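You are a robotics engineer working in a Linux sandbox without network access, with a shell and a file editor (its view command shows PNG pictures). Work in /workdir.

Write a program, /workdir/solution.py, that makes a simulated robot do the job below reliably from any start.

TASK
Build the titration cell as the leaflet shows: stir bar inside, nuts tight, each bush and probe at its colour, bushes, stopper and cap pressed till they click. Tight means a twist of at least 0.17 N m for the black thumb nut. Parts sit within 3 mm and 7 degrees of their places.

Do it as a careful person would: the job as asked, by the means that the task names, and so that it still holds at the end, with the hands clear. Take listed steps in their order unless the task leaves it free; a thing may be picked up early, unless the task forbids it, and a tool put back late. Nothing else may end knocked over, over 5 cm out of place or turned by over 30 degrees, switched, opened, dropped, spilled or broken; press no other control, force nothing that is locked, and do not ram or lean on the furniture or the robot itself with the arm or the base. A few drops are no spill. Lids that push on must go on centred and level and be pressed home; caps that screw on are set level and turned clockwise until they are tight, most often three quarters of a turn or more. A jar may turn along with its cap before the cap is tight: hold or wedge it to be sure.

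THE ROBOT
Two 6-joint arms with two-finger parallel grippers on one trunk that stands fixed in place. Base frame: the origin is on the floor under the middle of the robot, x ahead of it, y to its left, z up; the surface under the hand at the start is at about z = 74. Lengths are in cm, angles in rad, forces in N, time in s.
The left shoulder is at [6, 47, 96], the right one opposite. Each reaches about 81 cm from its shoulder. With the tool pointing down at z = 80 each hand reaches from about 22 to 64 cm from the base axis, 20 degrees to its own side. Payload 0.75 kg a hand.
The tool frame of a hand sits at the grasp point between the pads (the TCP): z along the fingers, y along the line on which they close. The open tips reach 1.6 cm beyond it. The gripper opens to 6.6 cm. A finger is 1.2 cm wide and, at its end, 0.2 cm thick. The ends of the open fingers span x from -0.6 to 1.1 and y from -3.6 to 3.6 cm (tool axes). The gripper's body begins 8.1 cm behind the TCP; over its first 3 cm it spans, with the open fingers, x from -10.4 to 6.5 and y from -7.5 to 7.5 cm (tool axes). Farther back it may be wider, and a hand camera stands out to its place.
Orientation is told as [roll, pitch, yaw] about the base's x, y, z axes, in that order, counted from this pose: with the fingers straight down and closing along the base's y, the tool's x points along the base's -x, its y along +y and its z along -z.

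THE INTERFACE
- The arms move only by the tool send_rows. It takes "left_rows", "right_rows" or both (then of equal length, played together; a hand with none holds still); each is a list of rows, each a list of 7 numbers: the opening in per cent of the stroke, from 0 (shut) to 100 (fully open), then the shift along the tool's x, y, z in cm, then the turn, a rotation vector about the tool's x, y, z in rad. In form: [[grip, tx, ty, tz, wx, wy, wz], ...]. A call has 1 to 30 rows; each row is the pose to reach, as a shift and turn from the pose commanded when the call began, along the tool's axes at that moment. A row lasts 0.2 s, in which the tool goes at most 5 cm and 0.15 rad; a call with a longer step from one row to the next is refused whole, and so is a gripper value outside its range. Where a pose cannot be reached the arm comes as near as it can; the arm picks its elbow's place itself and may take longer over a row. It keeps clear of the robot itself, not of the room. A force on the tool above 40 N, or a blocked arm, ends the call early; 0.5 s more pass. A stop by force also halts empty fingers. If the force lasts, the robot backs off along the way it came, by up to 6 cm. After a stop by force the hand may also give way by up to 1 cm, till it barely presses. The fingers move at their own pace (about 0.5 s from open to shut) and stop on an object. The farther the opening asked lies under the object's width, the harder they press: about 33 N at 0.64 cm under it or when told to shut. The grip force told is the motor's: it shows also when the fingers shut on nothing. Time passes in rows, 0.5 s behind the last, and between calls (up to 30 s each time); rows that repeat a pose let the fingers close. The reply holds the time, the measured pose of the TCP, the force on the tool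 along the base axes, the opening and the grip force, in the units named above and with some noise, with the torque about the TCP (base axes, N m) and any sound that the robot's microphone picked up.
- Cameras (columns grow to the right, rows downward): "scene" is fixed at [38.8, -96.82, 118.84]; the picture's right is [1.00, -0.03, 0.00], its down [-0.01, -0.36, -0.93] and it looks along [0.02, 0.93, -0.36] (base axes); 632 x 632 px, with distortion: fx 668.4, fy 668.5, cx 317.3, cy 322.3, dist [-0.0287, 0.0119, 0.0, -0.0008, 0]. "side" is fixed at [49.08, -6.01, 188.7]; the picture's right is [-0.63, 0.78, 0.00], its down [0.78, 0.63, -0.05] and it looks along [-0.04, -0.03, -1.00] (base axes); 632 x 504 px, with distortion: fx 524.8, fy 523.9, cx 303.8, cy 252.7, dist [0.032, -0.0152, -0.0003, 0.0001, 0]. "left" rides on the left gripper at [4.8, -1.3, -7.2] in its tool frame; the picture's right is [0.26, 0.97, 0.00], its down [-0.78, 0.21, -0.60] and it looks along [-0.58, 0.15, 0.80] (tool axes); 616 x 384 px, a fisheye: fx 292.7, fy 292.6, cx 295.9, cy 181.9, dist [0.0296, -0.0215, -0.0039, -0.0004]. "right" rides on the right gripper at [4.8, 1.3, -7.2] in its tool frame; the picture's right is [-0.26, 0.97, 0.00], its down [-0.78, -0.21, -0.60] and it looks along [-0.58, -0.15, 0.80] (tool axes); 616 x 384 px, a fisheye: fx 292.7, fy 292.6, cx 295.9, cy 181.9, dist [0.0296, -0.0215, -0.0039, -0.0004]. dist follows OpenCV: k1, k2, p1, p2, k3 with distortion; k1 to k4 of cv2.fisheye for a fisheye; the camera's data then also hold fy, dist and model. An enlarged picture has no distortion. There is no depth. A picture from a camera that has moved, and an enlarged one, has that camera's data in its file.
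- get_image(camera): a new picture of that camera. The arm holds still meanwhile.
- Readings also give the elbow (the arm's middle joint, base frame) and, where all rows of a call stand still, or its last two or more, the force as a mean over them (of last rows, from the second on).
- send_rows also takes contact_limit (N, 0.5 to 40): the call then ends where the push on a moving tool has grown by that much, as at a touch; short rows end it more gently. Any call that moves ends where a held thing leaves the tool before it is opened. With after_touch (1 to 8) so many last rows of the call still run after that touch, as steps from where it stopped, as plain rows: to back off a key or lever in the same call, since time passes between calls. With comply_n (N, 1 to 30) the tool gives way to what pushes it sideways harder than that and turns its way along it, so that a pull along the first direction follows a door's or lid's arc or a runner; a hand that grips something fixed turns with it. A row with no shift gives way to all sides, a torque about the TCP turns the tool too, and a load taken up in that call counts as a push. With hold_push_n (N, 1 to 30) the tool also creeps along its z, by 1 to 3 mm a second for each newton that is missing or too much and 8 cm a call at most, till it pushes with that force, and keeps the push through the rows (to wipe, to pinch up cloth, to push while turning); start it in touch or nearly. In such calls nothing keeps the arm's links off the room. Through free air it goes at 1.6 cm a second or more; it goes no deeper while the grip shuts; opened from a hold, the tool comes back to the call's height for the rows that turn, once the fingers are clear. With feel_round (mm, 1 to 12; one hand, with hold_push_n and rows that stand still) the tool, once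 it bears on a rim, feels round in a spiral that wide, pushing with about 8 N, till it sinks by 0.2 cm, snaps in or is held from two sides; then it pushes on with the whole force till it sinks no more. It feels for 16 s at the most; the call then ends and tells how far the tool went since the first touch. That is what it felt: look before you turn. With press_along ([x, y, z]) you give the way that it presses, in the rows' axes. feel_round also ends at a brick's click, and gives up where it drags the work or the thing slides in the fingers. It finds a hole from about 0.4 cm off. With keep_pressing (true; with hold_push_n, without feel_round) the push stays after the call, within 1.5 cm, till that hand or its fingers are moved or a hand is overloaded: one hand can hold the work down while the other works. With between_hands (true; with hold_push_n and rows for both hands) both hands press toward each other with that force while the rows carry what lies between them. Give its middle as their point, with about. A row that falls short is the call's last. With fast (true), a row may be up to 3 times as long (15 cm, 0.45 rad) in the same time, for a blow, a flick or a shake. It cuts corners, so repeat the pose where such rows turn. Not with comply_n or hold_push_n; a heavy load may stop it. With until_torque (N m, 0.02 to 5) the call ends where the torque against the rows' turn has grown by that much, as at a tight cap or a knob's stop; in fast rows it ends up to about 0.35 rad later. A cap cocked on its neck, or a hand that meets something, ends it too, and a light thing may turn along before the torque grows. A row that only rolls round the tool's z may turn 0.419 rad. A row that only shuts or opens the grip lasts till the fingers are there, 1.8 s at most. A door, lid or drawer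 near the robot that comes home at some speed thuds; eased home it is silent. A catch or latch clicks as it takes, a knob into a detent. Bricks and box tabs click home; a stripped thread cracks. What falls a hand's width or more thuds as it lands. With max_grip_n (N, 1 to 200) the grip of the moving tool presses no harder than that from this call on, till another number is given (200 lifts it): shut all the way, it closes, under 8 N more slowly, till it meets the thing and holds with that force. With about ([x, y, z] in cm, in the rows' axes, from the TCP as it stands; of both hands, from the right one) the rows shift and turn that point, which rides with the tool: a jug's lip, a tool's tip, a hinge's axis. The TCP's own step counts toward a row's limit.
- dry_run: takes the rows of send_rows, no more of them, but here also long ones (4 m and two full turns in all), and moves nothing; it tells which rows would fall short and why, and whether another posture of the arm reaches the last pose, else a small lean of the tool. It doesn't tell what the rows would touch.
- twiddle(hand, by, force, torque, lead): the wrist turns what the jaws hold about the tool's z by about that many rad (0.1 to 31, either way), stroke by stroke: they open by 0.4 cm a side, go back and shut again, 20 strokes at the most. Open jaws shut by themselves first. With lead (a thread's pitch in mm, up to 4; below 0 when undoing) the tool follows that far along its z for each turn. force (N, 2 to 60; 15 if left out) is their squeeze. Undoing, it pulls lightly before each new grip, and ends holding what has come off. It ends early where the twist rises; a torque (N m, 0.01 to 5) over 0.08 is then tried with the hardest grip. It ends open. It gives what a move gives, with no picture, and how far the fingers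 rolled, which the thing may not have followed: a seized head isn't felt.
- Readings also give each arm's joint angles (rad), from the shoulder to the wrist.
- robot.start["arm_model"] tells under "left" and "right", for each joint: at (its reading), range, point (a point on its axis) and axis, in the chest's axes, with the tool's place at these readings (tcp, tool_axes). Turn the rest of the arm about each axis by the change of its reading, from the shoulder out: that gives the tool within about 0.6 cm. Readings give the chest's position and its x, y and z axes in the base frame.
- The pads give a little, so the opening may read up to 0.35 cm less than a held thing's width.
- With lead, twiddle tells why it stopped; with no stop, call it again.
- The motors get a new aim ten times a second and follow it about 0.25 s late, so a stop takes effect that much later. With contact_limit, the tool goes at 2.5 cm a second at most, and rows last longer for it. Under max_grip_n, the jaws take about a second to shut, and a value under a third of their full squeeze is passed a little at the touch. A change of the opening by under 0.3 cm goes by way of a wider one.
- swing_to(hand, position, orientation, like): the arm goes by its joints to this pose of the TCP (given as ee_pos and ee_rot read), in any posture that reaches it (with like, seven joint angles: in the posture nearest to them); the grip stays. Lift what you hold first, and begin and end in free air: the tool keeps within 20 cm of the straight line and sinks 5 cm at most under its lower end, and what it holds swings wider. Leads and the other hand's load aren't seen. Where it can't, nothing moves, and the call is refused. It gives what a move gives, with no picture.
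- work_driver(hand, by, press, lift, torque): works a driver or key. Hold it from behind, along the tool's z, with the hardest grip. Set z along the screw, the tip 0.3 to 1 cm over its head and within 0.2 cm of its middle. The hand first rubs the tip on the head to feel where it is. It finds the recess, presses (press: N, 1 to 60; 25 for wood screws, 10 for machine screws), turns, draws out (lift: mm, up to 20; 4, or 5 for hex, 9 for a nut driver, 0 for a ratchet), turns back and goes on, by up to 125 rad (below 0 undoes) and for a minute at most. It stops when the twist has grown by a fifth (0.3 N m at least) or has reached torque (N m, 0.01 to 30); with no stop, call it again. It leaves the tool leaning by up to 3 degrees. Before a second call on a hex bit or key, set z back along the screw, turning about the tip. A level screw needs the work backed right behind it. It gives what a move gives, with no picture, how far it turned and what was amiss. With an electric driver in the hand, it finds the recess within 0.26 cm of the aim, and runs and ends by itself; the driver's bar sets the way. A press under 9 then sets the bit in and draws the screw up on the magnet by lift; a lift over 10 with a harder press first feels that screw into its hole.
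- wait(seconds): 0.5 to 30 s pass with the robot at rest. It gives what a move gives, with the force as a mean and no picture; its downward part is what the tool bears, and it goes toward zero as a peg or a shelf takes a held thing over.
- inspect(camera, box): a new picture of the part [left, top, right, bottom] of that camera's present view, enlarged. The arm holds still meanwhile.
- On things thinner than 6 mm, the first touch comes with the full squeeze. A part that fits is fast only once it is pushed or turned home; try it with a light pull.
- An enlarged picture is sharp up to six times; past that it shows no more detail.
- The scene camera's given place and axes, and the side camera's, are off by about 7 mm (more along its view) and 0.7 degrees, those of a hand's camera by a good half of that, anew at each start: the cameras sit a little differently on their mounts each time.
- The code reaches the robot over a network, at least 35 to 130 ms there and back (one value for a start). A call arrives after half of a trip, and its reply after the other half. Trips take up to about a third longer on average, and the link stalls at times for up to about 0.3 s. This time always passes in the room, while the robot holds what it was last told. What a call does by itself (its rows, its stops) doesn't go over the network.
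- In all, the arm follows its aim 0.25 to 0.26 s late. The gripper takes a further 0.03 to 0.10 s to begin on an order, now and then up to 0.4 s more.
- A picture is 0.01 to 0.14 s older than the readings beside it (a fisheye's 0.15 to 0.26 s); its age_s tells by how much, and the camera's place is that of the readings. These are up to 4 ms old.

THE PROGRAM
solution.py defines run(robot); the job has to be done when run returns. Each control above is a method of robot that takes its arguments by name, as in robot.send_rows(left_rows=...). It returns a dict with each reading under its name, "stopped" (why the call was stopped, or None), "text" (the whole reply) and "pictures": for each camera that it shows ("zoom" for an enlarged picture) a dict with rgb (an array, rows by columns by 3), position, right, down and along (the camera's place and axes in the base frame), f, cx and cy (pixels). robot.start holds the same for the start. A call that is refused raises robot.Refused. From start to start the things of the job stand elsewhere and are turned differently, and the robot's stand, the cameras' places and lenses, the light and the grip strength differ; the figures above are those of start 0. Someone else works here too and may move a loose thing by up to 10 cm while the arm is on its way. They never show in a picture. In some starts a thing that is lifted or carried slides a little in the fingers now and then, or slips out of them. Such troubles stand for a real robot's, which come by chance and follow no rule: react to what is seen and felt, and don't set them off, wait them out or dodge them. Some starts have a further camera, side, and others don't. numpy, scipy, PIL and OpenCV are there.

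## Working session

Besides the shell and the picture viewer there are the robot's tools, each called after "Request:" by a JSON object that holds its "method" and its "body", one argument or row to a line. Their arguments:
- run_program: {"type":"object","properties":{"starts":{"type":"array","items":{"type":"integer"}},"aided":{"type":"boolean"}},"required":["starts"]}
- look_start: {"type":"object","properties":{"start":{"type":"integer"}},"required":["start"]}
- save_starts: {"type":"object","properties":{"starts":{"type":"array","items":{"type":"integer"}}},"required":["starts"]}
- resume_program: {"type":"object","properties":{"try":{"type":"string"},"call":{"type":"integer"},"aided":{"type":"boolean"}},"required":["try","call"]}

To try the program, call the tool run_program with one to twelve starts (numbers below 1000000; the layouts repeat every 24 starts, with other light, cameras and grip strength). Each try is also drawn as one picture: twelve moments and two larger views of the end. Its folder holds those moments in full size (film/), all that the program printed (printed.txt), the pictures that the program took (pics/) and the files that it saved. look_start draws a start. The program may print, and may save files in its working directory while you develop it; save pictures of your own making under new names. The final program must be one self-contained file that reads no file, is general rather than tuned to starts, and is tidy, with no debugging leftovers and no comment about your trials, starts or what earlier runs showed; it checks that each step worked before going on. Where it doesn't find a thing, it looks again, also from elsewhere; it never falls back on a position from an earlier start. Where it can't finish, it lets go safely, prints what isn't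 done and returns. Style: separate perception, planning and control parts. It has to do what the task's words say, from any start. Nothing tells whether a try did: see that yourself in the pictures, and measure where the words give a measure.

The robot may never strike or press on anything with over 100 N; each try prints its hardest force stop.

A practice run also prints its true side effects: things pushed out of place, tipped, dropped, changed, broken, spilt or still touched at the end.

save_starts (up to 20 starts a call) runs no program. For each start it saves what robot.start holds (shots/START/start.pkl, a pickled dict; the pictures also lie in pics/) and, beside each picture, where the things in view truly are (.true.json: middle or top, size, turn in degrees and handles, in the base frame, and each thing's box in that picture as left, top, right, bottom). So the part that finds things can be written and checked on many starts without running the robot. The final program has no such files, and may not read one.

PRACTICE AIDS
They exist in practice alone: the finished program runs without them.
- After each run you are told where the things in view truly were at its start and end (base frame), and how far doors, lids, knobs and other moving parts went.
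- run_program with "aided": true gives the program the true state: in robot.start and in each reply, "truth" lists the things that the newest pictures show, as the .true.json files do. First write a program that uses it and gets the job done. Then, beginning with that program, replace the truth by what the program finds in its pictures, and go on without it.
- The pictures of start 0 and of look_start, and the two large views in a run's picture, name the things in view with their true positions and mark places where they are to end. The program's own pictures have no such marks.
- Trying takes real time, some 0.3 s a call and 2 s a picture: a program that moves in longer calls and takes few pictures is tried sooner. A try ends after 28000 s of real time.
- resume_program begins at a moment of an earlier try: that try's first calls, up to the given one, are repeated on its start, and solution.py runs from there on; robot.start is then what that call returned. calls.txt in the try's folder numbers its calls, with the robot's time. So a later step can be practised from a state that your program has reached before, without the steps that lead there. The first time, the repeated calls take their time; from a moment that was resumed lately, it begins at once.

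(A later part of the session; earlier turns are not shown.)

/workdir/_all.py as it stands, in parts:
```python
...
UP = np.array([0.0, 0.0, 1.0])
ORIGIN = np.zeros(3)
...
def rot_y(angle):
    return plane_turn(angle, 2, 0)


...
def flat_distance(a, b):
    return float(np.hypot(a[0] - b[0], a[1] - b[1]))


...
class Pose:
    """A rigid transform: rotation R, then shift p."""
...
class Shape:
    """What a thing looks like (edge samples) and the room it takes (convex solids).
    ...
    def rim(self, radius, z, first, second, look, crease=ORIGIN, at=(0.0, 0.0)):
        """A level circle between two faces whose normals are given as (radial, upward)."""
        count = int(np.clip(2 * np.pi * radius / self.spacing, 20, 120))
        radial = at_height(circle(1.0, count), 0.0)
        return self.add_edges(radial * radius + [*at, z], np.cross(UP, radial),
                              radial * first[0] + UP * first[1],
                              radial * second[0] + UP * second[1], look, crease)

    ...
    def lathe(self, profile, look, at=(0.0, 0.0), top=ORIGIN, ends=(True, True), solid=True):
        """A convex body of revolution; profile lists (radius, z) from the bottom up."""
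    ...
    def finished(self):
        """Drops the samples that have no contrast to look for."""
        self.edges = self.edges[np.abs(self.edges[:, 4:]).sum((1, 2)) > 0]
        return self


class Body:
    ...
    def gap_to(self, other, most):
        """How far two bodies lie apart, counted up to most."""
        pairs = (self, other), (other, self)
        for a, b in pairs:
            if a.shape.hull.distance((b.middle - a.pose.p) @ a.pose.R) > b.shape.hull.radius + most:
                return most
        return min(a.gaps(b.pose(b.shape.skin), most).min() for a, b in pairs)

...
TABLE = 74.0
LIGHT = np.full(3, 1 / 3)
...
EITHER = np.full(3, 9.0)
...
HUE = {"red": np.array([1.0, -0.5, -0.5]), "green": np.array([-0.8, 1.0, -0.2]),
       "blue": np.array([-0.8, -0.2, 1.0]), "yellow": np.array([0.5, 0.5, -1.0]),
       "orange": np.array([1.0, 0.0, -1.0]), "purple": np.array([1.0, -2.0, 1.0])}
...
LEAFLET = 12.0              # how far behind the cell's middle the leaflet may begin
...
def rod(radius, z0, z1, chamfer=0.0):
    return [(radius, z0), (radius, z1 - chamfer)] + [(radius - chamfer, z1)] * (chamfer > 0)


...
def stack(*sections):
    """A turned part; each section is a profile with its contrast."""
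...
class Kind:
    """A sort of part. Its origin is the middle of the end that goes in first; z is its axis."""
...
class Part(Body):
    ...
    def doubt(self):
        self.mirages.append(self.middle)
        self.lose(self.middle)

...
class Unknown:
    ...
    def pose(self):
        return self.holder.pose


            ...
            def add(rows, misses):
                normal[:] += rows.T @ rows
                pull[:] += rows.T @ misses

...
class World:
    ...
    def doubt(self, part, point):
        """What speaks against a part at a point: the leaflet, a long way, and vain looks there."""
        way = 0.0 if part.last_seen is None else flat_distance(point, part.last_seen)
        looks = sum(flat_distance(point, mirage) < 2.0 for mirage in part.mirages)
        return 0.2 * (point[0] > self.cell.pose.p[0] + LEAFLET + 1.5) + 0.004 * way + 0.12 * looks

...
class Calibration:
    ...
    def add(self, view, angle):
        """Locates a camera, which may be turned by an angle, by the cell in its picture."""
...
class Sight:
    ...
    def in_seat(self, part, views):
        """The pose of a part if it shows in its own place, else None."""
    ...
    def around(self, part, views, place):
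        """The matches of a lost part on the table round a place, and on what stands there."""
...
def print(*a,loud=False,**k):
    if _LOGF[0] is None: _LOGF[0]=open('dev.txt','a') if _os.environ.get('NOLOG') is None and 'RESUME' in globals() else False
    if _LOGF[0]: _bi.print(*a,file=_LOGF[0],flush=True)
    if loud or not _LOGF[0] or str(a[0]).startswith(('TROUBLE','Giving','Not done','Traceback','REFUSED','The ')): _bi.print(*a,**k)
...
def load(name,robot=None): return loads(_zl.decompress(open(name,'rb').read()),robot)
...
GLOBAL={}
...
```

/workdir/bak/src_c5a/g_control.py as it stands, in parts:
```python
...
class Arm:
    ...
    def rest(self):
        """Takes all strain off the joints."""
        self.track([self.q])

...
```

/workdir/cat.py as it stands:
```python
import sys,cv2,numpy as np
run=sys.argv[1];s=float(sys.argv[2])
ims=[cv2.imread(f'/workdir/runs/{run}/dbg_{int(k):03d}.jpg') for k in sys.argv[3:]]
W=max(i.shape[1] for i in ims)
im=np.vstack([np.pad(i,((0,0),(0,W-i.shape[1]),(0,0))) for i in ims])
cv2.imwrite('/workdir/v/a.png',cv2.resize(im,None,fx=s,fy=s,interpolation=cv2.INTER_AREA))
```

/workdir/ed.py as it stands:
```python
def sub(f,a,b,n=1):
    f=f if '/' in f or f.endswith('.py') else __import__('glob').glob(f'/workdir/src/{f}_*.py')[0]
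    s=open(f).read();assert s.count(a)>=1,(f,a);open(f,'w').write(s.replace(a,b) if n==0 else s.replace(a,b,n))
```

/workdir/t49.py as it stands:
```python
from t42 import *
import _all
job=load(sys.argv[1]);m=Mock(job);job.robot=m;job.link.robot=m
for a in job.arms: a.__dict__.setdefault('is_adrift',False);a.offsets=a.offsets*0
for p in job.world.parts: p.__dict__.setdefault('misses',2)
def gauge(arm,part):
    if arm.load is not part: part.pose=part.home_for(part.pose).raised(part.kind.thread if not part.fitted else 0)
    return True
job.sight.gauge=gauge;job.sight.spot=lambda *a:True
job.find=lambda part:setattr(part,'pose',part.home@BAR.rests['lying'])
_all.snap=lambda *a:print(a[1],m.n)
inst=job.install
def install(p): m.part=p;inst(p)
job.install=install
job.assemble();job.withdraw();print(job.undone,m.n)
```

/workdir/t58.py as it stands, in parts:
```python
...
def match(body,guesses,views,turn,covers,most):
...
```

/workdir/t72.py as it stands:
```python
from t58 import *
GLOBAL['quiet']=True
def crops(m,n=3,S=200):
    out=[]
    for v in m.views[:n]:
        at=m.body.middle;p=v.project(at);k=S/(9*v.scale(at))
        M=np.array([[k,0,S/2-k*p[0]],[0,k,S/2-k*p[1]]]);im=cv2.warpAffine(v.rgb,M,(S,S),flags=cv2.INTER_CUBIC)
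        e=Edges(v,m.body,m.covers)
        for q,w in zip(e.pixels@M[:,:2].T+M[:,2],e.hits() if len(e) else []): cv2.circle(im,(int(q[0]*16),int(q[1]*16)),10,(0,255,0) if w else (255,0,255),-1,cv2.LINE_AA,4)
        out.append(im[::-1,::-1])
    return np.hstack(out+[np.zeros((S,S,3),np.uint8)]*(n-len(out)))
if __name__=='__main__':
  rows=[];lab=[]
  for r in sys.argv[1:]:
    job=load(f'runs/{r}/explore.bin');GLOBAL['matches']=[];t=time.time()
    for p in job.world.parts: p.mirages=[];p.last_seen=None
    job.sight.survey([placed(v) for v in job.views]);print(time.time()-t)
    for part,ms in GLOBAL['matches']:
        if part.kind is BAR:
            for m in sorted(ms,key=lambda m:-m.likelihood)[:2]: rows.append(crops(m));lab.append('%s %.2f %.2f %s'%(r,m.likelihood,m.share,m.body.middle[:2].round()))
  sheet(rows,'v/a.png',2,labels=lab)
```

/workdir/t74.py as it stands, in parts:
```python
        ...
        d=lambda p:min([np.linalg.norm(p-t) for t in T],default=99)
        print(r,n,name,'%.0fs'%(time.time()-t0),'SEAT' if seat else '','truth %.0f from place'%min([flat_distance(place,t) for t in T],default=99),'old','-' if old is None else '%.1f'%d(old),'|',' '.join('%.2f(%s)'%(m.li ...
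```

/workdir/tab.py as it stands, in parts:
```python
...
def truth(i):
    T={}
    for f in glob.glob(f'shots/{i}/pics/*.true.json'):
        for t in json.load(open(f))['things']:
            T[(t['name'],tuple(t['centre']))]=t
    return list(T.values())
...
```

View /workdir/v/a.png

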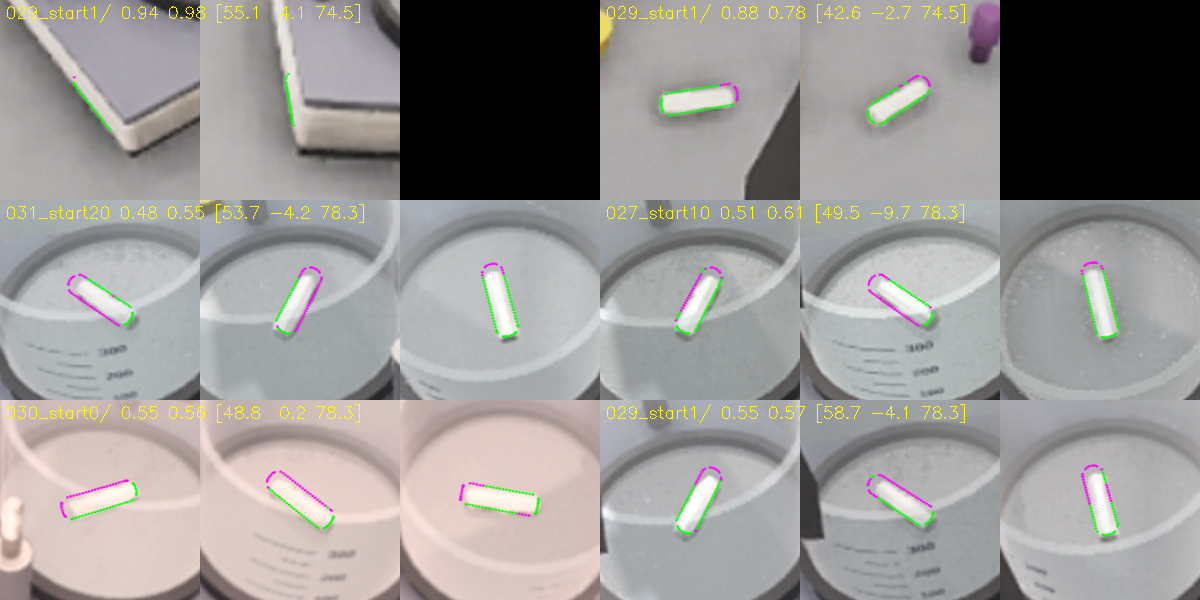

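```bash
cd /workdir; export OMP_NUM_THREADS=1; python3 - <<'E'
import tab,collections
S=collections.defaultdict(set)
for i in list(range(24))+[24,25,48,77,100,1001]:
    for t in tab.truth(i): S[t['name']].add(tuple(t['size']))
for k,v in S.items(): print(k,sorted(v)[:6])
E
grep -h -A1 "spot#.*stir bar" runs/03*/dev.txt | grep -v "^--" | paste - - | cut -c1-60 | head -40; for r in 031_start20 030_start0; do grep -m2 "spot#.*stir bar" runs/$r/dev.txt; done; python3 cat.py 030_start0 0.9 1
```

```text
long stir bar [(3.4, 0.9, 0.9)]
cell lid [(18.2, 10.8, 3.0)]
blue electrode [(1.5, 1.5, 10.4)]
yellow temperature probe [(1.4, 1.4, 9.6)]
red dosing tip [(1.4, 1.4, 9.2)]
green gas frit [(1.4, 1.4, 9.6)]
orange drying tube [(1.6, 1.6, 7.4)]
black thumb nut [(2.5, 2.5, 1.5)]
blue port bush [(2.0, 1.9, 2.2)]
yellow port bush [(2.0, 1.9, 2.2)]
red port bush [(2.0, 1.9, 2.2)]
green port bush [(2.0, 1.9, 2.2)]
orange port bush [(2.0, 1.9, 2.2)]
orange drying tube cap [(2.2, 2.2, 1.3)]
purple stopper [(1.6, 1.6, 3.0)]
  spot#1 stir bar 0.8	   grip 0.8 [-0.059 -0.035  0.021 -0.0
  spot#2 stir bar 0.85	   grip 0.81 [ 0.082  0.053 -0.019  0
  spot#1 stir bar 0.8	   grip 0.78 [-0.122 -0.098  0.105 -0.
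  spot#1 stir bar 0.97	   grip 0.81 [-0.035  0.113 -0.02  -0
  spot#2 stir bar 0.83	   grip 0.81 [ 0.088 -0.026 -0.052  0
  spot#1 stir bar 0.8	   grip 0.79 [ 0.017 -0.084 -0.086  0.
  spot#1 stir bar 0.83	   grip 0.81 [ 0.071  0.054 -0.017 -0
  spot#2 stir bar 0.97	   grip 0.78 [-0.008  0.031  0.035 -0
  spot#1 stir bar 0.85	   grip 0.8 [ 0.    -0.069 -0.025  0.
  spot#2 stir bar 0.85	   grip 0.84 [ 0.097  0.16   0.003 -0
  spot#1 stir bar 0.85	   grip 0.81 [-0.017  0.061  0.106  0
  spot#2 stir bar 0.85	   grip 0.83 [-0.002  0.159  0.005 -0
  spot#1 stir bar 0.83	   grip 0.79 [ 0.227 -0.047  0.114  0
  spot#2 stir bar 0.82	   grip 0.8 [ 0.03  -0.227 -0.07   0.
  spot#1 stir bar 0.82	   grip 0.82 [-0.047 -0.09   0.046  0
  spot#2 stir bar 0.8	   grip 0.79 [ 0.029  0.073  0.019 -0.
  spot#1 stir bar 0.78	   grip 0.82 [-0.008 -0.006 -0.084 -0
  spot#1 stir bar 0.8	   grip 0.82 [ 0.059  0.007  0.071 -0.
  spot#1 stir bar 0.0	TROUBLE the stir bar is not where it w
  spot#2 stir bar 0.97	   grip 0.79 [ 0.057 -0.078  0.06   0
  spot#1 stir bar 0.0	TROUBLE the stir bar is not where it w
  spot#2 stir bar 0.83	   grip 0.82 [ 0.061 -0.166  0.07   0
  spot#1 stir bar 0.57	   grip 0.01 [-0.071 -0.102  0.021  0
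  spot#2 stir bar 0.53	TROUBLE the stir bar is not where it 
  spot#3 stir bar 0.5	TROUBLE the stir bar is not where it w
  spot#4 stir bar 0.45	TROUBLE the stir bar is not where it 
  spot#5 stir bar 0.52	TROUBLE the stir bar is not where it 
  spot#6 stir bar 0.38	TROUBLE the stir bar is not where it 
  spot#7 stir bar 0.48	TROUBLE the stir bar is not where it 
  spot#8 stir bar 0.47	TROUBLE the stir bar is not where it 
  spot#1 stir bar 0.83	   grip 0.81 [ 0.033  0.015 -0.071 -0
  spot#1 stir bar 0.83	   grip 0.81 [ 0.12   0.116  0.003 -0
  spot#2 stir bar 0.88	   grip 0.81 [ 0.063  0.064  0.072  0
  spot#1 stir bar 0.85	   grip 0.82 [ 0.062  0.007  0.021 -0
  spot#2 stir bar 0.78	   grip 0.83 [ 0.009 -0.033 -0.014  0
  spot#1 stir bar 0.0
  spot#2 stir bar 0.97
  spot#1 stir bar 0.8
  spot#2 stir bar 0.85
```

View /workdir/v/a.png

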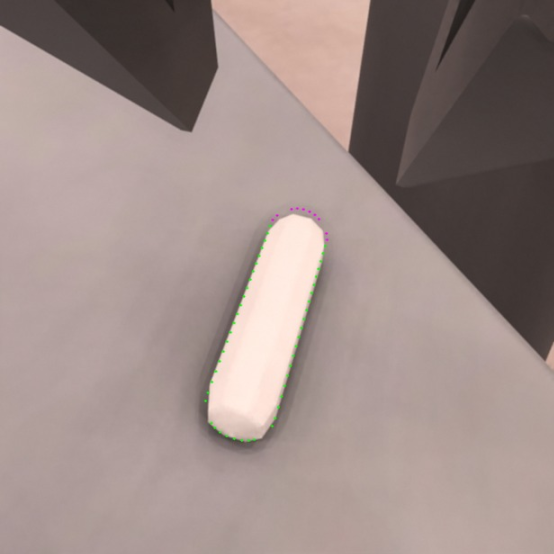

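```bash
cd /workdir; export OMP_NUM_THREADS=1; cat > t76.py <<'E'
from t72 import *
J=[(load(f'runs/{f}.bin'),s) for f,s in [('031_start20/find_0114',1),('027_start10/find_0085',1),('030_start0/find_0111',1),('029_start1/find_0130',1),('031_start5/find_0105',1),('030_start17/find_0101',1),('031_start4/find_0105',1),('029_start1/find_0104',0),('031_start21/find_0087',0),('031_start20/find_0077',0)]]
for e,r,t,L in [(.34,.48,.2,3.4),(.25,.46,.28,3.4),(.22,.44,.3,3.4),(.25,.44,.28,3.3),(.25,.42,.25,3.3)]:
    sh=Shape(0.15).lathe([(e,1.7-L/2),(r,1.7-L/2+t),(r,1.7+L/2-t),(e,1.7+L/2)],LIGHT).finished();out=[]
    for job,seat in J:
        part=job.world.parts[0];part.pose=None;part.mirages=[];GLOBAL['matches']=[];part.shape=sh
        job.sight.in_seat(part,job.views) if seat else job.sight.around(part,job.views,np.array([*part.last_seen[:2],TABLE]))
        out.append(max(m.likelihood for _,x in GLOBAL['matches'] for m in x))
    print(e,r,t,L,np.array(out))
E
python3 t76.py
```

```text
0.34 0.48 0.2 3.4 [ 0.48  0.51  0.55  0.55  0.56  0.58  0.69  0.98 -0.64  0.97]
0.25 0.46 0.28 3.4 [ 0.64  0.59  0.69  0.6   0.72  0.77  0.78  1.08 -0.64  1.02]
0.22 0.44 0.3 3.4 [ 0.69  0.67  0.77  0.63  0.76  0.78  0.83  1.08 -0.55  1.04]
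0.25 0.44 0.28 3.3 [ 0.71  0.72  0.84  0.67  0.78  0.81  0.84  1.08 -0.54  1.11]
0.25 0.42 0.25 3.3 [ 0.74  0.74  0.88  0.72  0.82  0.84  0.87  1.08 -0.58  1.07]
```

```bash
cd /workdir; export OMP_NUM_THREADS=1; python3 - <<'E'
from ed import sub
sub('b','''BAR = Kind(Shape(0.15).lathe([(0.34, 0), (0.48, 0.2), (0.48, 3.2), (0.34, 3.4)], LIGHT).finished(),
           "white", (0.3, 3.1), 0.9, stands=False)''','''BAR = Kind(Shape(0.15).lathe([(0.25, 0), (0.44, 0.28), (0.44, 3.02), (0.25, 3.3)], LIGHT).finished(),
           "white", (0.3, 3.0), 0.9, stands=False)''')
sub('e','''    def doubt(self, part, point):
        """What speaks against a part at a point: the leaflet, a long way, and vain looks there."""
        way = 0.0 if part.last_seen is None else flat_distance(point, part.last_seen)
        looks = sum(flat_distance(point, mirage) < 2.0 for mirage in part.mirages)
        return 0.2 * (point[0] > self.cell.pose.p[0] + LEAFLET + 1.5) + 0.004 * way + 0.12 * looks
''','''    def doubt(self, part, body, rest):
        """What speaks against a part being where a body is, in a way to rest."""
        point = body.middle
        sunk = rest != "racked" and any(body.gap_to(other, 1.0) < -0.3 for other in self.bodies)
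        by_leaflet = point[0] > self.cell.pose.p[0] + LEAFLET + 1.5
        vain_looks = sum(flat_distance(point, mirage) < 2.0 for mirage in part.mirages)
        way = 0.0 if part.last_seen is None else flat_distance(point, part.last_seen)
        return (0.4 * sunk + 0.2 * by_leaflet + 0.12 * vain_looks + 0.1 * (rest != part.kind.first_rest)
                + 0.004 * way)
''')
sub('e','world.doubt(part, match.body.middle))','world.doubt(part, match.body, rest))')
sub('e','list(part.kind.rests)[:1]','[part.kind.first_rest]')
sub('b','''            self.rests["overturned"] = Pose(UP * self.length, rot_y(np.pi))
''','''            self.rests["overturned"] = Pose(UP * self.length, rot_y(np.pi))
        self.first_rest = next(iter(self.rests))    # the way in which it is laid out
''')
E
grep -n '"racked" in' src/*.py; (python3 t74.py 0 '027|029|03' > a0.log 2>&1 &); python3 t74.py 1 '027|029|03' > a1.log 2>&1; sleep 12; cat a0.log a1.log | sed 's/_start/_/; s/ from place//' | grep -v '| $' | grep -v 031_18| cut -c1-120
```

```text
src/e_perception.py:372:            tilt = 0.015 if "racked" in part.kind.rests else 1e-4
src/f_planning.py:270:        racked = "racked" in kind.rests and part.pose.tilt < 0.5
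027_1 105 stir bar 1s SEAT truth 0 old 0.6 | 0.91(T0.6) -0.20(f)
027_12 85 stir bar 0s SEAT truth 1 old 0.6 | 0.99(T0.5) 0.07(f)
027_14 85 stir bar 1s SEAT truth 1 old 0.8 | 0.72(T0.8) 0.25(f) 0.01(f)
027_6 84 stir bar 0s SEAT truth 0 old 0.4 | 0.82(T0.2)
027_6 279 right thumb nut 2s  truth 8 old 0.1 | 1.03(T0.1) 0.67(T0.3) 0.63(T0.7)
029_1 94 stir bar 0s  truth 10 old 14.1 | 1.15(T0.1) 0.13(f)
029_1 104 stir bar 1s  truth 14 old 0.1 | 1.14(T0.1) 0.30(f) 0.20(f)
029_1 130 stir bar 1s SEAT truth 0 old 0.6 | 0.67(T0.5) 0.01(f) -0.06(f)
029_12 86 stir bar 0s SEAT truth 1 old 0.5 | 0.98(T0.5)
030_0 111 stir bar 0s SEAT truth 0 old 0.4 | 0.83(T0.3) 0.24(f)
030_17 101 stir bar 0s SEAT truth 0 old 0.9 | 0.82(T0.8)
030_2 101 stir bar 0s SEAT truth 0 old 0.5 | 0.95(T0.4)
030_4 104 stir bar 0s SEAT truth 1 old 0.4 | 0.88(T0.4)
031_1 109 stir bar 0s SEAT truth 0 old 0.6 | 0.75(T0.6) 0.09(f)
031_1 204 right thumb nut 3s  truth 8 old 0.2 | 0.93(T0.2) 0.52(T0.3) 0.47(T0.7)
031_16 95 stir bar 0s SEAT truth 1 old 0.7 | 0.94(T0.6)
031_20 77 stir bar 2s  truth 7 old 0.3 | 1.16(T0.3) 0.44(f) 0.28(f)
031_20 114 stir bar 1s SEAT truth 0 old 0.7 | 0.70(T0.6) 0.10(f) -0.10(f)
031_22 67 stir bar 2s  truth 42 old 47.6 | 0.39(f) 0.27(f) 0.10(f)
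031_22 87 stir bar 1s  truth 48 old 48.2 | 0.28(f) 0.21(f) 0.15(f)
031_22 103 stir bar 1s  truth 48 old 42.2 | 0.29(f) 0.15(f) 0.09(f)
031_22 119 stir bar 1s  truth 42 old 43.2 | 0.25(f) 0.20(f) 0.18(f)
031_22 135 stir bar 1s  truth 43 old 38.5 | 0.36(f) 0.18(f) 0.17(f)
031_22 151 stir bar 2s  truth 38 old 42.6 | 0.29(f) 0.21(f) 0.18(f)
031_22 167 stir bar 1s  truth 42 old 37.7 | 0.38(f) 0.28(f) 0.20(f)
031_22 183 stir bar 2s  truth 37 old 37.9 | 0.22(f) 0.21(f) 0.19(f)
031_22 199 stir bar 2s  truth 37 old 53.3 | 0.28(f) 0.27(f) 0.23(f)
031_4 105 stir bar 0s SEAT truth 2 old 0.3 | 0.84(T0.4)
031_4 768 red bush 1s  truth 8 old 0.6 | 1.06(T0.6) 0.69(T0.5) 0.53(T0.6)
027_10 85 stir bar 1s SEAT truth 1 old 1.1 | 0.71(T1.1) 0.20(f) -0.22(f)
027_10 801 cap 1s  truth 7 old 0.5 | 1.12(T0.5) 1.05(T0.4) 0.83(T0.6)
027_13 75 stir bar 1s  truth 7 old 0.0 | 1.13(T0.1) 0.19(f) 0.17(f)
027_13 103 stir bar 0s SEAT truth 0 old 0.3 | 0.98(T0.1)
027_15 87 stir bar 0s SEAT truth 0 old 0.4 | 0.98(T0.4) -0.20(f)
027_7 85 stir bar 0s SEAT truth 1 old 0.3 | 0.96(T0.2)
029_11 89 stir bar 0s SEAT truth 1 old 0.8 | 1.00(T0.8)
029_11 198 right thumb nut 2s  truth 10 old 0.8 | 0.99(T0.8) 0.60(T1.0) 0.53(T0.7)
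029_8 85 stir bar 0s SEAT truth 0 old 0.7 | 1.02(T0.6) -0.06(f)
030_16 95 stir bar 0s SEAT truth 1 old 0.8 | 0.89(T0.7)
030_19 84 stir bar 1s SEAT truth 0 old 0.6 | 0.74(T0.5) -0.18(f) -0.30(f)
030_3 103 stir bar 1s SEAT truth 1 old 0.4 | 0.95(T0.4) 0.07(f)
030_5 99 stir bar 1s SEAT truth 1 old 0.6 | 0.79(T0.6) 0.17(f) -0.06(f)
030_5 442 right thumb nut 3s  truth 9 old 0.6 | 0.82(T0.6) 0.38(T0.6) 0.29(T1.0)
031_15 88 stir bar 1s SEAT truth 0 old 0.8 | 0.96(T0.4) 0.11(f) -0.23(f)
031_15 139 left thumb nut 2s  truth 0 old 0.4 | 0.94(T0.4) 0.47(T0.5) 0.35(T0.9)
031_21 77 stir bar 1s  truth 22 old - | 0.40(f) 0.22(f) 0.11(f)
031_21 87 stir bar 0s  truth 7 old 0.3 | 1.08(T0.4)
031_21 115 stir bar 0s SEAT truth 1 old 0.2 | 0.86(T0.4)
031_23 88 stir bar 1s SEAT truth 0 old 0.4 | 0.82(T0.2) 0.04(f) -0.04(f)
031_23 103 lid 1s  truth 9 old 0.2 | 0.98(T0.2) -0.20(f)
031_5 105 stir bar 0s SEAT truth 1 old 0.5 | 0.85(T0.7)
```

```bash
cd /workdir; export OMP_NUM_THREADS=1; python3 - <<'E'
from ed import sub
sub('b','''CAP = Kind(stack((rod(1.1, 0, 1.3, 0.09), HUE["orange"])), "orange", (0.45, 1.3), 2.2, 0.8, clicks=True)''',
'''CAP = Kind(stack((rod(1.1, 0, 1.3, 0.09), HUE["orange"])).rim(0.8, 0, (-0.01, -1), (0.01, -1), ORIGIN, EITHER),
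           "orange", (0.45, 1.3), 2.2, 0.8, clicks=True)''')
E
python3 t74.py 0 '027_start10' | cut -c1-150; timeout 500 python3 t49.py runs/027_start10/state_0059.bin 2>&1 | tail -n 12 | cut -c1-200; cat x/full.py
```

```text
027_start10 85 stir bar 1s SEAT truth 1 from place old 1.1 | 0.71(T1.1) 0.20(f) -0.22(f)
027_start10 801 cap 1s  truth 7 from place old 0.5 | 1.12(T0.5) 0.79(T0.4) 0.62(T0.5)
leg cap [('right', 28, np.float64(3.0))]
  at [0. 0. 0. 0. 0.] True -1
  at [0. 0. 0. 0. 0.] True -1
  at [0. 0. 0. 0. 0.] True -1
  at [0. 0. 0. 0. 0.] True -1
  at [0. 0. 0. 0. 0.] True -1
  at [0. 0. 0. 0. 0.] True -1
  at [0. 0. 0. 0. 0.] True -1
  at [0. 0. 0. 0. 0.] True -1
  at [0. 0. 0. 0. 0.] True -1
cap 1545
{'blue bush': 'was not heard to click', 'orange bush': 'was not heard to click', 'green bush': 'was not heard to click', 'red bush': 'was not heard to click', 'yellow bush': 'was not heard to click', 
VERBOSE={'grip','enter'}
def main(job):
    job.run()
```

```bash
cd /workdir; export OMP_NUM_THREADS=1; timeout 550 python3 t15.py 'range(24)' | cut -c1-250
```

```text
0 [48.  0.] sb:L20+R28=3.5(7s) l:L28=-0.1 ltn:L35=-0.2 rtn:L48=1.2 ob:L28=-0.2 bb:L42=0.2 gb:R28=0.6 yb:L35=0.1 rb:R28=0.0 s:L35=-0.2 op:R35=0.2 bp:R35=0.1 gp:R28=-0.1 yp:R28=-0.4 rp:R28=-0.3 c:R42=-0.2 10
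1 [58. -5.] sb:L20+R35=3.7 l:L54=2.2 ltn:L48=0.4 rtn:L20+R35=-0.6 ob:L54=1.4 bb:L20+R42=0.8 gb:R42=0.4 yb:R35=0.2 rb:R28=-0.0 s:R48=0.2 op:R48=0.3 bp:R48=0.6 gp:R42=-0.1 yp:R35=-0.1 rp:R35=-0.3 c:R48=0.5 4
2 [53. -5.] sb:R28=3.7(2s) l:L35+L48=2.9 ltn:L42=-0.1 rtn:R35=-0.2 ob:R35=-0.2 bb:L20+R35=-0.2 gb:R28=0.1 yb:R42=0.3 rb:R20=-0.3 s:R28=-0.2 op:R35=-0.2 bp:R35=-0.1 gp:R42=0.2 yp:R28=-0.4 rp:R28=-0.4 c:R42=-0.1 4
3 [48. -5.] sb:L35=5.2(4s) l:L28+R35=0.4 ltn:L35=0.2 rtn:L20+R28=-0.5 ob:L35=0.1 bb:L42=1.3 gb:R20=-0.1 yb:L48=0.4 rb:R28=0.7(2s) s:R20=-0.3 op:R28=-0.4 bp:R28=-0.4 gp:R28=-0.4 yp:R28=-0.4 rp:R28=-0.4 c:R42=-0.2 9
4 [53. -5.] sb:L28+R28=3.0(3s) l:L48=0.6 ltn:L42=-0.2 rtn:R28=-0.3 ob:R35=-0.1 bb:L20+R35=-0.1 gb:R28=0.2 yb:L20+R28=-0.3 rb:R20=-0.3 s:R42=-0.1 op:R35=-0.2 bp:R35=-0.1 gp:R35=-0.3 yp:R28=-0.4 rp:R28=-0.3 c:R42=-0.2 5
5 [58.  0.] sb:L42=6.2 l:L48=3.0 ltn:L42=-0.2 rtn:R42=-0.0 ob:L42=0.9 bb:L54=4.0 gb:R48=0.5 yb:L54=3.2 rb:R35=0.2 s:L48=0.5 op:R54=1.5 bp:R54=1.5 gp:R48=0.5 yp:R48=0.5 rp:R42=0.2 c:R54=2.3 5
6 [ 48. -10.] sb:R10=3.6(4s) l:L48=0.8 ltn:L35=0.4 rtn:R20=-0.1 ob:R35=-0.0 bb:L20+R28=-0.6 gb:R20=0.0 yb:R35=0.4 rb:R20=-0.2 s:R10=-0.1 op:R28=-0.4 bp:R28=-0.4 gp:R28=-0.4 yp:R28=-0.4 rp:R28=-0.3 c:R42=-0.2 6
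7 [48.  0.] sb:L28=2.8(4s) l:L28=-0.4 ltn:L20=-0.2 rtn:R35=0.1 ob:L28=-0.2 bb:L42=0.1 gb:R42=0.3 yb:L42=0.1 rb:R20=-0.3 s:R28=0.2 op:R35=0.0 bp:R35=-0.1 gp:R35=-0.3 yp:R28=-0.4 rp:R28=-0.4 c:R42=-0.2 5
8 [ 48. -10.] sb:R10=2.4(3s) l:L48=0.7 ltn:L35=0.0 rtn:R35=0.1 ob:R20=-0.2 bb:L28+R35=-0.5 gb:R10=0.2 yb:R28=0.3 rb:R20=-0.1 s:R20=-0.2 op:R28=-0.4 bp:R28=-0.4 gp:R28=-0.4 yp:R20=-0.2 rp:R20=-0.3 c:R35=-0.3 6
9 [53.  0.] sb:R35+L35=4.0(2s) l:L35=0.0 ltn:L28=0.1 rtn:L48=2.8 ob:L35=0.2 bb:L42=0.3 gb:R35=0.7 yb:R35=-0.2 rb:R28=-0.4 s:L42=0.2 op:R48=0.5 bp:R48=0.6 gp:R42=-0.1 yp:R35=-0.3 rp:R35=-0.3 c:R48=0.7 4
10 [ 48. -10.] sb:R0=3.5(4s) l:L48=0.9 ltn:L42=0.2 rtn:R20=-0.3 ob:R28=-0.3 bb:L20+R20=-0.5 gb:R10=0.2 yb:R28=0.2 rb:R28=0.5 s:R20=-0.2 op:R28=-0.4 bp:R28=-0.4 gp:R28=-0.2 yp:R28=-0.4 rp:R28=-0.3 c:R20=0.3 8
11 [ 48. -10.] sb:R10=1.7 l:L20+L48=0.6 ltn:R35=-0.0 rtn:R35=-0.1 ob:R28=-0.3 bb:L20+R28=-0.1 gb:R10=0.2 yb:R28=0.3 rb:R20=-0.3 s:R20=-0.3 op:R28=-0.4 bp:R28=-0.4 gp:R28=-0.3 yp:R20=-0.2 rp:R20=-0.3 c:R20=0.3 4
12 [53.  0.] sb:L35=4.1(3s) l:L35=0.1 ltn:L42=-0.2 rtn:R35=0.8 ob:L35=0.0 bb:L42=0.5 gb:R35=0.7 yb:L48=0.5 rb:R28=-0.3 s:R35=0.0 op:R48=0.4 bp:R48=0.3 gp:R42=-0.1 yp:R35=-0.3 rp:R35=-0.3 c:R48=0.6 4
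13 [48.  0.] sb:L28=3.0(3s) l:L28=-0.3 ltn:L20=0.3 rtn:L42=0.5 ob:L20=-0.1 bb:L42=0.1 gb:R42=0.3 yb:R28=0.1 rb:R20=-0.3 s:L35=0.0 op:R35=0.0 bp:R35=-0.1 gp:R28=-0.0 yp:R28=-0.4 rp:R28=-0.4 c:R42=-0.2 5
14 [ 53. -10.] sb:R10=3.7 l:L42+L54=4.2 ltn:R35=-0.2 rtn:R35=-0.1 ob:R28=-0.2 bb:R48=1.6 gb:R35=-0.1 yb:R28=-0.3 rb:R20=-0.3 s:R35=0.0 op:R28=-0.4 bp:R35=-0.3 gp:R28=-0.2 yp:R28=-0.4 rp:R28=-0.4 c:R35=-0.3 3
15 [48. 10.] sb:L10=1.6 l:L20=0.3 ltn:L0=0.4 rtn:L28=0.3 ob:L20=-0.2 bb:L35=0.1 gb:R48=1.1 yb:L42=-0.0 rb:R42=0.6 s:L28=-0.4 op:R62=1.6 bp:R54=1.7 gp:R54=1.9 yp:R42=0.4 rp:R42=0.2 c:R20+L28=-0.4 4
16 [ 53. -10.] sb:L20+R20=2.1(2s) l:L54=2.2 ltn:L42=0.5 rtn:R35=0.1 ob:L54=3.5 bb:R42=1.0 gb:R20=-0.2 yb:L20+R28=-0.5 rb:R20=-0.3 s:R20=-0.3 op:R28=-0.4 bp:R35=-0.4 gp:R28=-0.4 yp:R28=-0.4 rp:R28=-0.3 c:R42=-0.2 5
17 [48. -5.] sb:R28+R20=3.2(5s) l:L20+L42=1.0 ltn:R35=-0.1 rtn:L10+R28=-0.2 ob:R35=-0.2 bb:L42=1.0 gb:R20=-0.0 yb:R28=-0.1 rb:R20=-0.3 s:R42=-0.2 op:R28=-0.4 bp:R28=-0.3 gp:R28=-0.4 yp:R28=-0.4 rp:R28=-0.3 c:R42=-0.2 8
18 [ 43. -10.] sb:R28=2.8(5s) l:L42=0.3 ltn:L28=0.2 rtn:R20=-0.1 ob:R20=0.1 bb:L42=2.1 gb:R10=0.4 yb:L48=1.2 rb:R20=0.6 s:R10=0.0 op:R28=-0.3 bp:R28=-0.4 gp:R28=-0.2 yp:R20=-0.3 rp:R20=-0.3 c:R20=0.6 11
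19 [ 48. -10.] sb:R10=2.1 l:L48=1.1 ltn:R35=-0.1 rtn:R20=-0.3 ob:R28=-0.1 bb:R42=0.7 gb:R20=-0.2 yb:R48=0.9 rb:R20=-0.2 s:R20=0.1 op:R28=-0.4 bp:R28=-0.4 gp:R28=-0.4 yp:R28=-0.4 rp:R28=-0.4 c:R20=-0.0 3
20 [53. -5.] sb:L20+R28=2.8(3s) l:L48=0.8 ltn:L42=-0.2 rtn:L20+R28=-0.7 ob:R42=-0.2 bb:R35=0.2 gb:R42=0.2 yb:L28+R28=-0.2 rb:R20=-0.3 s:R42=0.1 op:R35=-0.1 bp:R35=0.0 gp:R28=-0.3 yp:R28=-0.3 rp:R28=-0.4 c:R42=-0.0 5
21 [48.  0.] sb:L28=3.5(3s) l:L42=1.6 ltn:L35=-0.2 rtn:L42=0.7 ob:L20=-0.0 bb:L42=0.3 gb:R28=0.9 yb:L42=-0.2 rb:L35=-0.1 s:L28=-0.3 op:R35=0.1 bp:R35=-0.0 gp:R28=-0.0 yp:R28=-0.4 rp:R28=-0.3 c:R42=-0.1 5
22 [48.  0.] sb:L42=3.2(3s) l:L28=-0.3 ltn:L42=-0.1 rtn:L42=0.9 ob:R35=-0.2 bb:L42=0.4 gb:R42=0.5 yb:L42=-0.1 rb:R20=-0.1 s:L35=-0.3 op:R35=-0.0 bp:R35=-0.1 gp:R35=-0.2 yp:R28=-0.4 rp:R28=-0.4 c:R42=-0.2 5
23 [43.  0.] sb:L10=4.4(5s) l:L20=1.0 ltn:L20=0.4 rtn:L42=-0.0 ob:R28=0.0 bb:L35=0.1 gb:R20=0.2 yb:R28=-0.2 rb:R20=-0.3 s:L35=-0.1 op:R28=-0.3 bp:R28=-0.3 gp:R28=-0.4 yp:R28=-0.4 rp:R28=-0.3 c:R35=1.0 8
```

```bash
cd /workdir; ls; wc -l src/*; ls runs | tail -15; cat mk.py; cat x/full.py; cat hook.py
```

```text
_all.py
a.log
a0.log
a1.log
an1.py
an2.py
an3.py
an4.py
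bak
bundle.py
camu.py
cand0.pkl
cand1.pkl
cat.py
cells.pkl
cells0.pkl
cells1.pkl
dev.py
e1.py
e2.py
ed.py
hook.py
klib.py
lg.py
maps0.pkl
maps1.pkl
meas.py
mk.py
mont.py
mounts.pkl
old
pics
runs
shots
solution.py
src
start0
t1.py
t10.py
t11.py
t12.py
t13.py
t14.py
t15.py
t16.py
t17.py
t18.py
t19.py
t2.py
t20.py
t21.py
t22.py
t23.pkl
t23.py
t24.py
t25.py
t26.py
t27.py
t28.py
t29.py
t3.pkl
t3.py
t30.py
t31.py
t32.py
t33.py
t34.py
t35.py
t36.py
t37.py
t38.py
t39.py
t4.py
t40.out
t40.py
t41.py
t42.py
t43.py
t44.py
t45.py
t46.py
t47.py
t48.py
t49.py
t4_0.pkl
t4_1.pkl
t4_2.pkl
t4_5.pkl
t5.py
t50.py
t51.py
t52.py
t53.py
t54.py
t55.py
t56.py
t57.py
t58.py
t59.py
t6.py
t60.py
t61.py
t62.py
t63.py
t64.py
t65.py
t66.py
t67.py
t68.py
t69.py
t7.py
t70.py
t71.py
t72.py
t73.py
t74.py
t75.py
t76.py
t8.py
t9.py
tab.py
top.log
v
x
xlib.py
   344 src/a_geometry.py
   266 src/b_things.py
    99 src/c_linkage.py
   340 src/d_vision.py
   488 src/e_perception.py
   336 src/f_planning.py
   219 src/g_control.py
   426 src/h_job.py
  2518 total
030_start19
030_start2
030_start3
030_start4
030_start5
031_start1
031_start15
031_start16
031_start18
031_start20
031_start21
031_start22
031_start23
031_start4
031_start5
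import sys,glob
src='\n\n'.join(open(f).read() for f in sorted(glob.glob('/workdir/src/*.py')))
if len(sys.argv)>1:
    src+='\n\n'+open('/workdir/hook.py').read()+'\n'+open(sys.argv[1]).read()+'\nRESUME=%r\n'%((sys.argv[2],int(sys.argv[3])) if len(sys.argv)>2 else None,)
compile(src,'solution.py','exec');open('/workdir/solution.py','w').write(src)
VERBOSE={'grip','enter'}
def main(job):
    job.run()
# ---- development hook ----
import pickle as _pk, io as _io, time as _time, traceback as _tb, base64 as _b64, zlib as _zl, os as _os
np.set_printoptions(precision=2,suppress=True,linewidth=200)
import builtins as _bi
_LOGF=[None]
def print(*a,loud=False,**k):
    if _LOGF[0] is None: _LOGF[0]=open('dev.txt','a') if _os.environ.get('NOLOG') is None and 'RESUME' in globals() else False
    if _LOGF[0]: _bi.print(*a,file=_LOGF[0],flush=True)
    if loud or not _LOGF[0] or str(a[0]).startswith(('TROUBLE','Giving','Not done','Traceback','REFUSED','The ')): _bi.print(*a,**k)
class Proxy:
    def __init__(s,robot,n=0):
        s.robot,s.n,s.start,s.Refused,s.log,s.truth,s.job=robot,n,robot.start,robot.Refused,[],{},None
        s.keep(robot.start)
    def keep(s,r):
        t=r.get('truth') or []
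        if isinstance(t,dict): t=t.get('things',t)
        if t: s.last_truth=t
    def __getattr__(s,name):
        f=getattr(s.robot,name)
        def call(**kw):
            t0=_time.time()
            try: r=f(**kw)
            except s.Refused as e:
                print('REFUSED',name,str(e)[:200]);s.log.append(dict(n=s.n,name=name,refused=str(e)));raise
            s.n+=1;s.keep(r)
            fr=_tb.extract_stack()[-6:-1]
            s.log.append(dict(n=s.n,name=name,kw=kw,r={k:v for k,v in r.items() if k!='pictures'},dt=_time.time()-t0,where=[x.name for x in fr],
                 before={a.side:(a.aim,a.reading,a.offsets,a.bias.p,a.bias.R) for a in s.job.arms} if s.job else None))
            if r.get('stopped'): print('  STOP',s.n,name,str(r['stopped'])[:90])
            if r.get('heard'): print('  HEARD',s.n,r['heard'],name,[x.name for x in fr][-4:])
            if 'short' in r['text']: print('  TEXT',s.n,[l[:200] for l in r['text'].split('\n') if 'short' in l])
            return r
        return call
def _named():
    d={}
    for k,v in globals().items():
        if isinstance(v,(type,Kind,Shape)) and getattr(v,'__module__',None) in (Pose.__module__,): d[k]=v
        if k in('BUSHES','PROBES'): d.update({f'{k}.{c}':x for c,x in v.items()})
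    d.update({k+'.shape':v.shape for k,v in list(d.items()) if isinstance(v,Kind)})
    d['BENCH']=BENCH
    d.update({f'F.{w/10}':finger_shape(round(w/10,1)) for w in range(0,68)})
    return d
def dumps(obj):
    ids={id(v):k for k,v in _named().items()}
    class P(_pk.Pickler):
        def persistent_id(s,o):
            if isinstance(o,Proxy): return 'ROBOT'
            if isinstance(o,dict) and 'pictures' in o and not KEEP_RGB[0]: return 'NONE'
            return ids.get(id(o))
    b=_io.BytesIO();P(b,4).dump(obj);return b.getvalue()
def loads(b,robot=None):
    d=_named();d['ROBOT']=robot;d['NONE']=None
    class U(_pk.Unpickler):
        def persistent_load(s,k): return d[k]
    return U(_io.BytesIO(b)).load()
def _view_state(v):
    d={k:x for k,x in v.__dict__.items() if k not in('masks','blurs')};d['blurs']={}
    if not KEEP_RGB[0]: d['rgb']=None
    return d
def _view_copy(v):
    c=View.__new__(View);c.__dict__.update(v.__dict__);return c
View.__copy__=_view_copy
KEEP_RGB=[True];View.__getstate__=_view_state
def save(name,obj,rgb=True):
    KEEP_RGB[0]=rgb;open(name,'wb').write(_zl.compress(dumps(obj),1));KEEP_RGB[0]=True
def load(name,robot=None): return loads(_zl.decompress(open(name,'rb').read()),robot)
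def snap(job,tag=''):
    save(f'state_{job.robot.n:04d}.bin',job,rgb=False);print(f'[{job.robot.n}] t={_time.time()-T0:.0f} cpu={_time.process_time():.0f}',tag)
T0=_time.time()
def run(robot):
    if RESUME:
        px=Proxy(robot,RESUME[1]);job=load(globals().get('STATE') or f'/workdir/runs/{RESUME[0]}/state_{RESUME[1]:04d}.bin',px)
    else:
        px=Proxy(robot);job=Job(px)
    px.job=job
    job.robot=px
    if not hasattr(job,'link'): job.link=Link(px)
    job.link.robot=px;job.link.arms=job.arms
    for o in (job.sight,*job.arms): o.link=job.link
    try: main(job)
    except Exception: print(_tb.format_exc()[-1500:],loud=True)
    finally: _pk.dump(px.log,open('log.pkl','wb'));print('end',px.n,'t=%.0f'%(_time.time()-T0),_time.strftime('%H:%M:%S',_time.gmtime(T0)),loud=True)
VERBOSE=set(); SHOTS=[0]
def debug(tag,*a):
    if tag in('spot','gauge','check'):
        name,share,views,bodies,covers=a;SHOTS[0]+=1;ims=[]
        print(f'  {tag}#{SHOTS[0]}',name,np.round(share,2))
        if PICS:
            for v in views:
                im=np.ascontiguousarray(v.rgb).copy()
                for b in bodies:
                    e=Edges(v,b,covers)
                    for p,w in zip(e.pixels,e.hits() if len(e) else []): cv2.circle(im,(int(round(p[0]*16)),int(round(p[1]*16))),12,(0,255,0) if w else (255,0,255),-1,cv2.LINE_AA,4)
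                ims.append(np.pad(im[::-1,::-1],((0,616-im.shape[0]),(0,0),(0,0))))
            cv2.imwrite(f'dbg_{SHOTS[0]:03d}.jpg',np.hstack(ims)[:,:,::-1],[1,92])
    elif tag=='say': print(*a)
    elif tag=='gauging':
        if SAVE_GAUGE: save(f'gauge_{SHOTS[0]+1:03d}.bin',(a[0].link.robot.n,*a),rgb=False)
    elif tag=='snap': snap(*a)
    elif tag=='st': st(*a)
    elif tag=='twist':
        job,arm,nut,idle,first=a;t=[x for x in getattr(job.robot,'last_truth',[]) if 'nut' in x['name'] and abs(x['centre'][1]-nut.home.p[1])<2 and x['centre'][2]>80]
        if first: GLOBAL['tw']=[]
        else:
            GLOBAL['tw'].append('%d@%s'%(100*(arm.torque[2]-GLOBAL['idle']),int(t[0]['yaw']) if t else ''))
            if _tb.extract_stack()[-2].line.endswith('False)'): print('  tw',' '.join(GLOBAL['tw']),t[0]['centre'][2] if t else '')
        GLOBAL['idle']=idle
    elif tag=='explored': a[0].views=a[1];save('explore.bin',a[0]);a[0].views=None
    elif tag=='finding':
        print('  finding',a[1].name,a[3][:2]);a[0].views=a[2];a[0].sought=a[1],a[3];save(f'find_{a[0].robot.n:04d}.bin',a[0]);a[0].views=None
    elif tag=='matches':
        GLOBAL.setdefault('matches',[]).append(a);del GLOBAL['matches'][:-40]
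        m=[(round(m.likelihood,2),*m.body.middle.round(1).tolist()) for m in sorted(a[1],key=lambda m:-m.likelihood) if m.likelihood>0.35]
        if m and not GLOBAL.get('quiet'): print('    match',a[0].name,*['%.2f@%.1f,%.1f,%.1f'%x for x in m[:3]])
    elif tag=='enter' and tag in VERBOSE: st(*a,'  enter')
    elif tag in VERBOSE: print('  ',tag,*[np.array2string(np.array(x)*(1e3 if tag=='settle' and k==2 else 1),precision=3 if k<2 else 0,suppress_small=True) for k,x in enumerate(a)])
PICS=True;SAVE_GAUGE=True
GLOBAL={}
def st(job,arm,tag=''): print(tag,'h %.2f'%arm.height,(arm.tool@arm.hold).twist_to(arm.load.home_for(arm.tool@arm.hold))[[0,1,3,4,5]]*[1,1,57,57,57],'F',np.array(job.robot.log[-1]['r'][arm.side+'_ft_force']),'T',arm.torque,'w',arm.width)
def upgrade(job):
    job.views=None;job.sight.calibration=None
    for a,b in zip(job.arms,job.arms[::-1]):
        a.other=b
        for k,v in dict(trim=np.zeros((2,6)),load=None,hold=None).items(): a.__dict__.setdefault(k,v)
    for p in job.world.parts: p.__dict__.setdefault('last_seen',None)
    return {p.name:p for p in job.world.parts}
```

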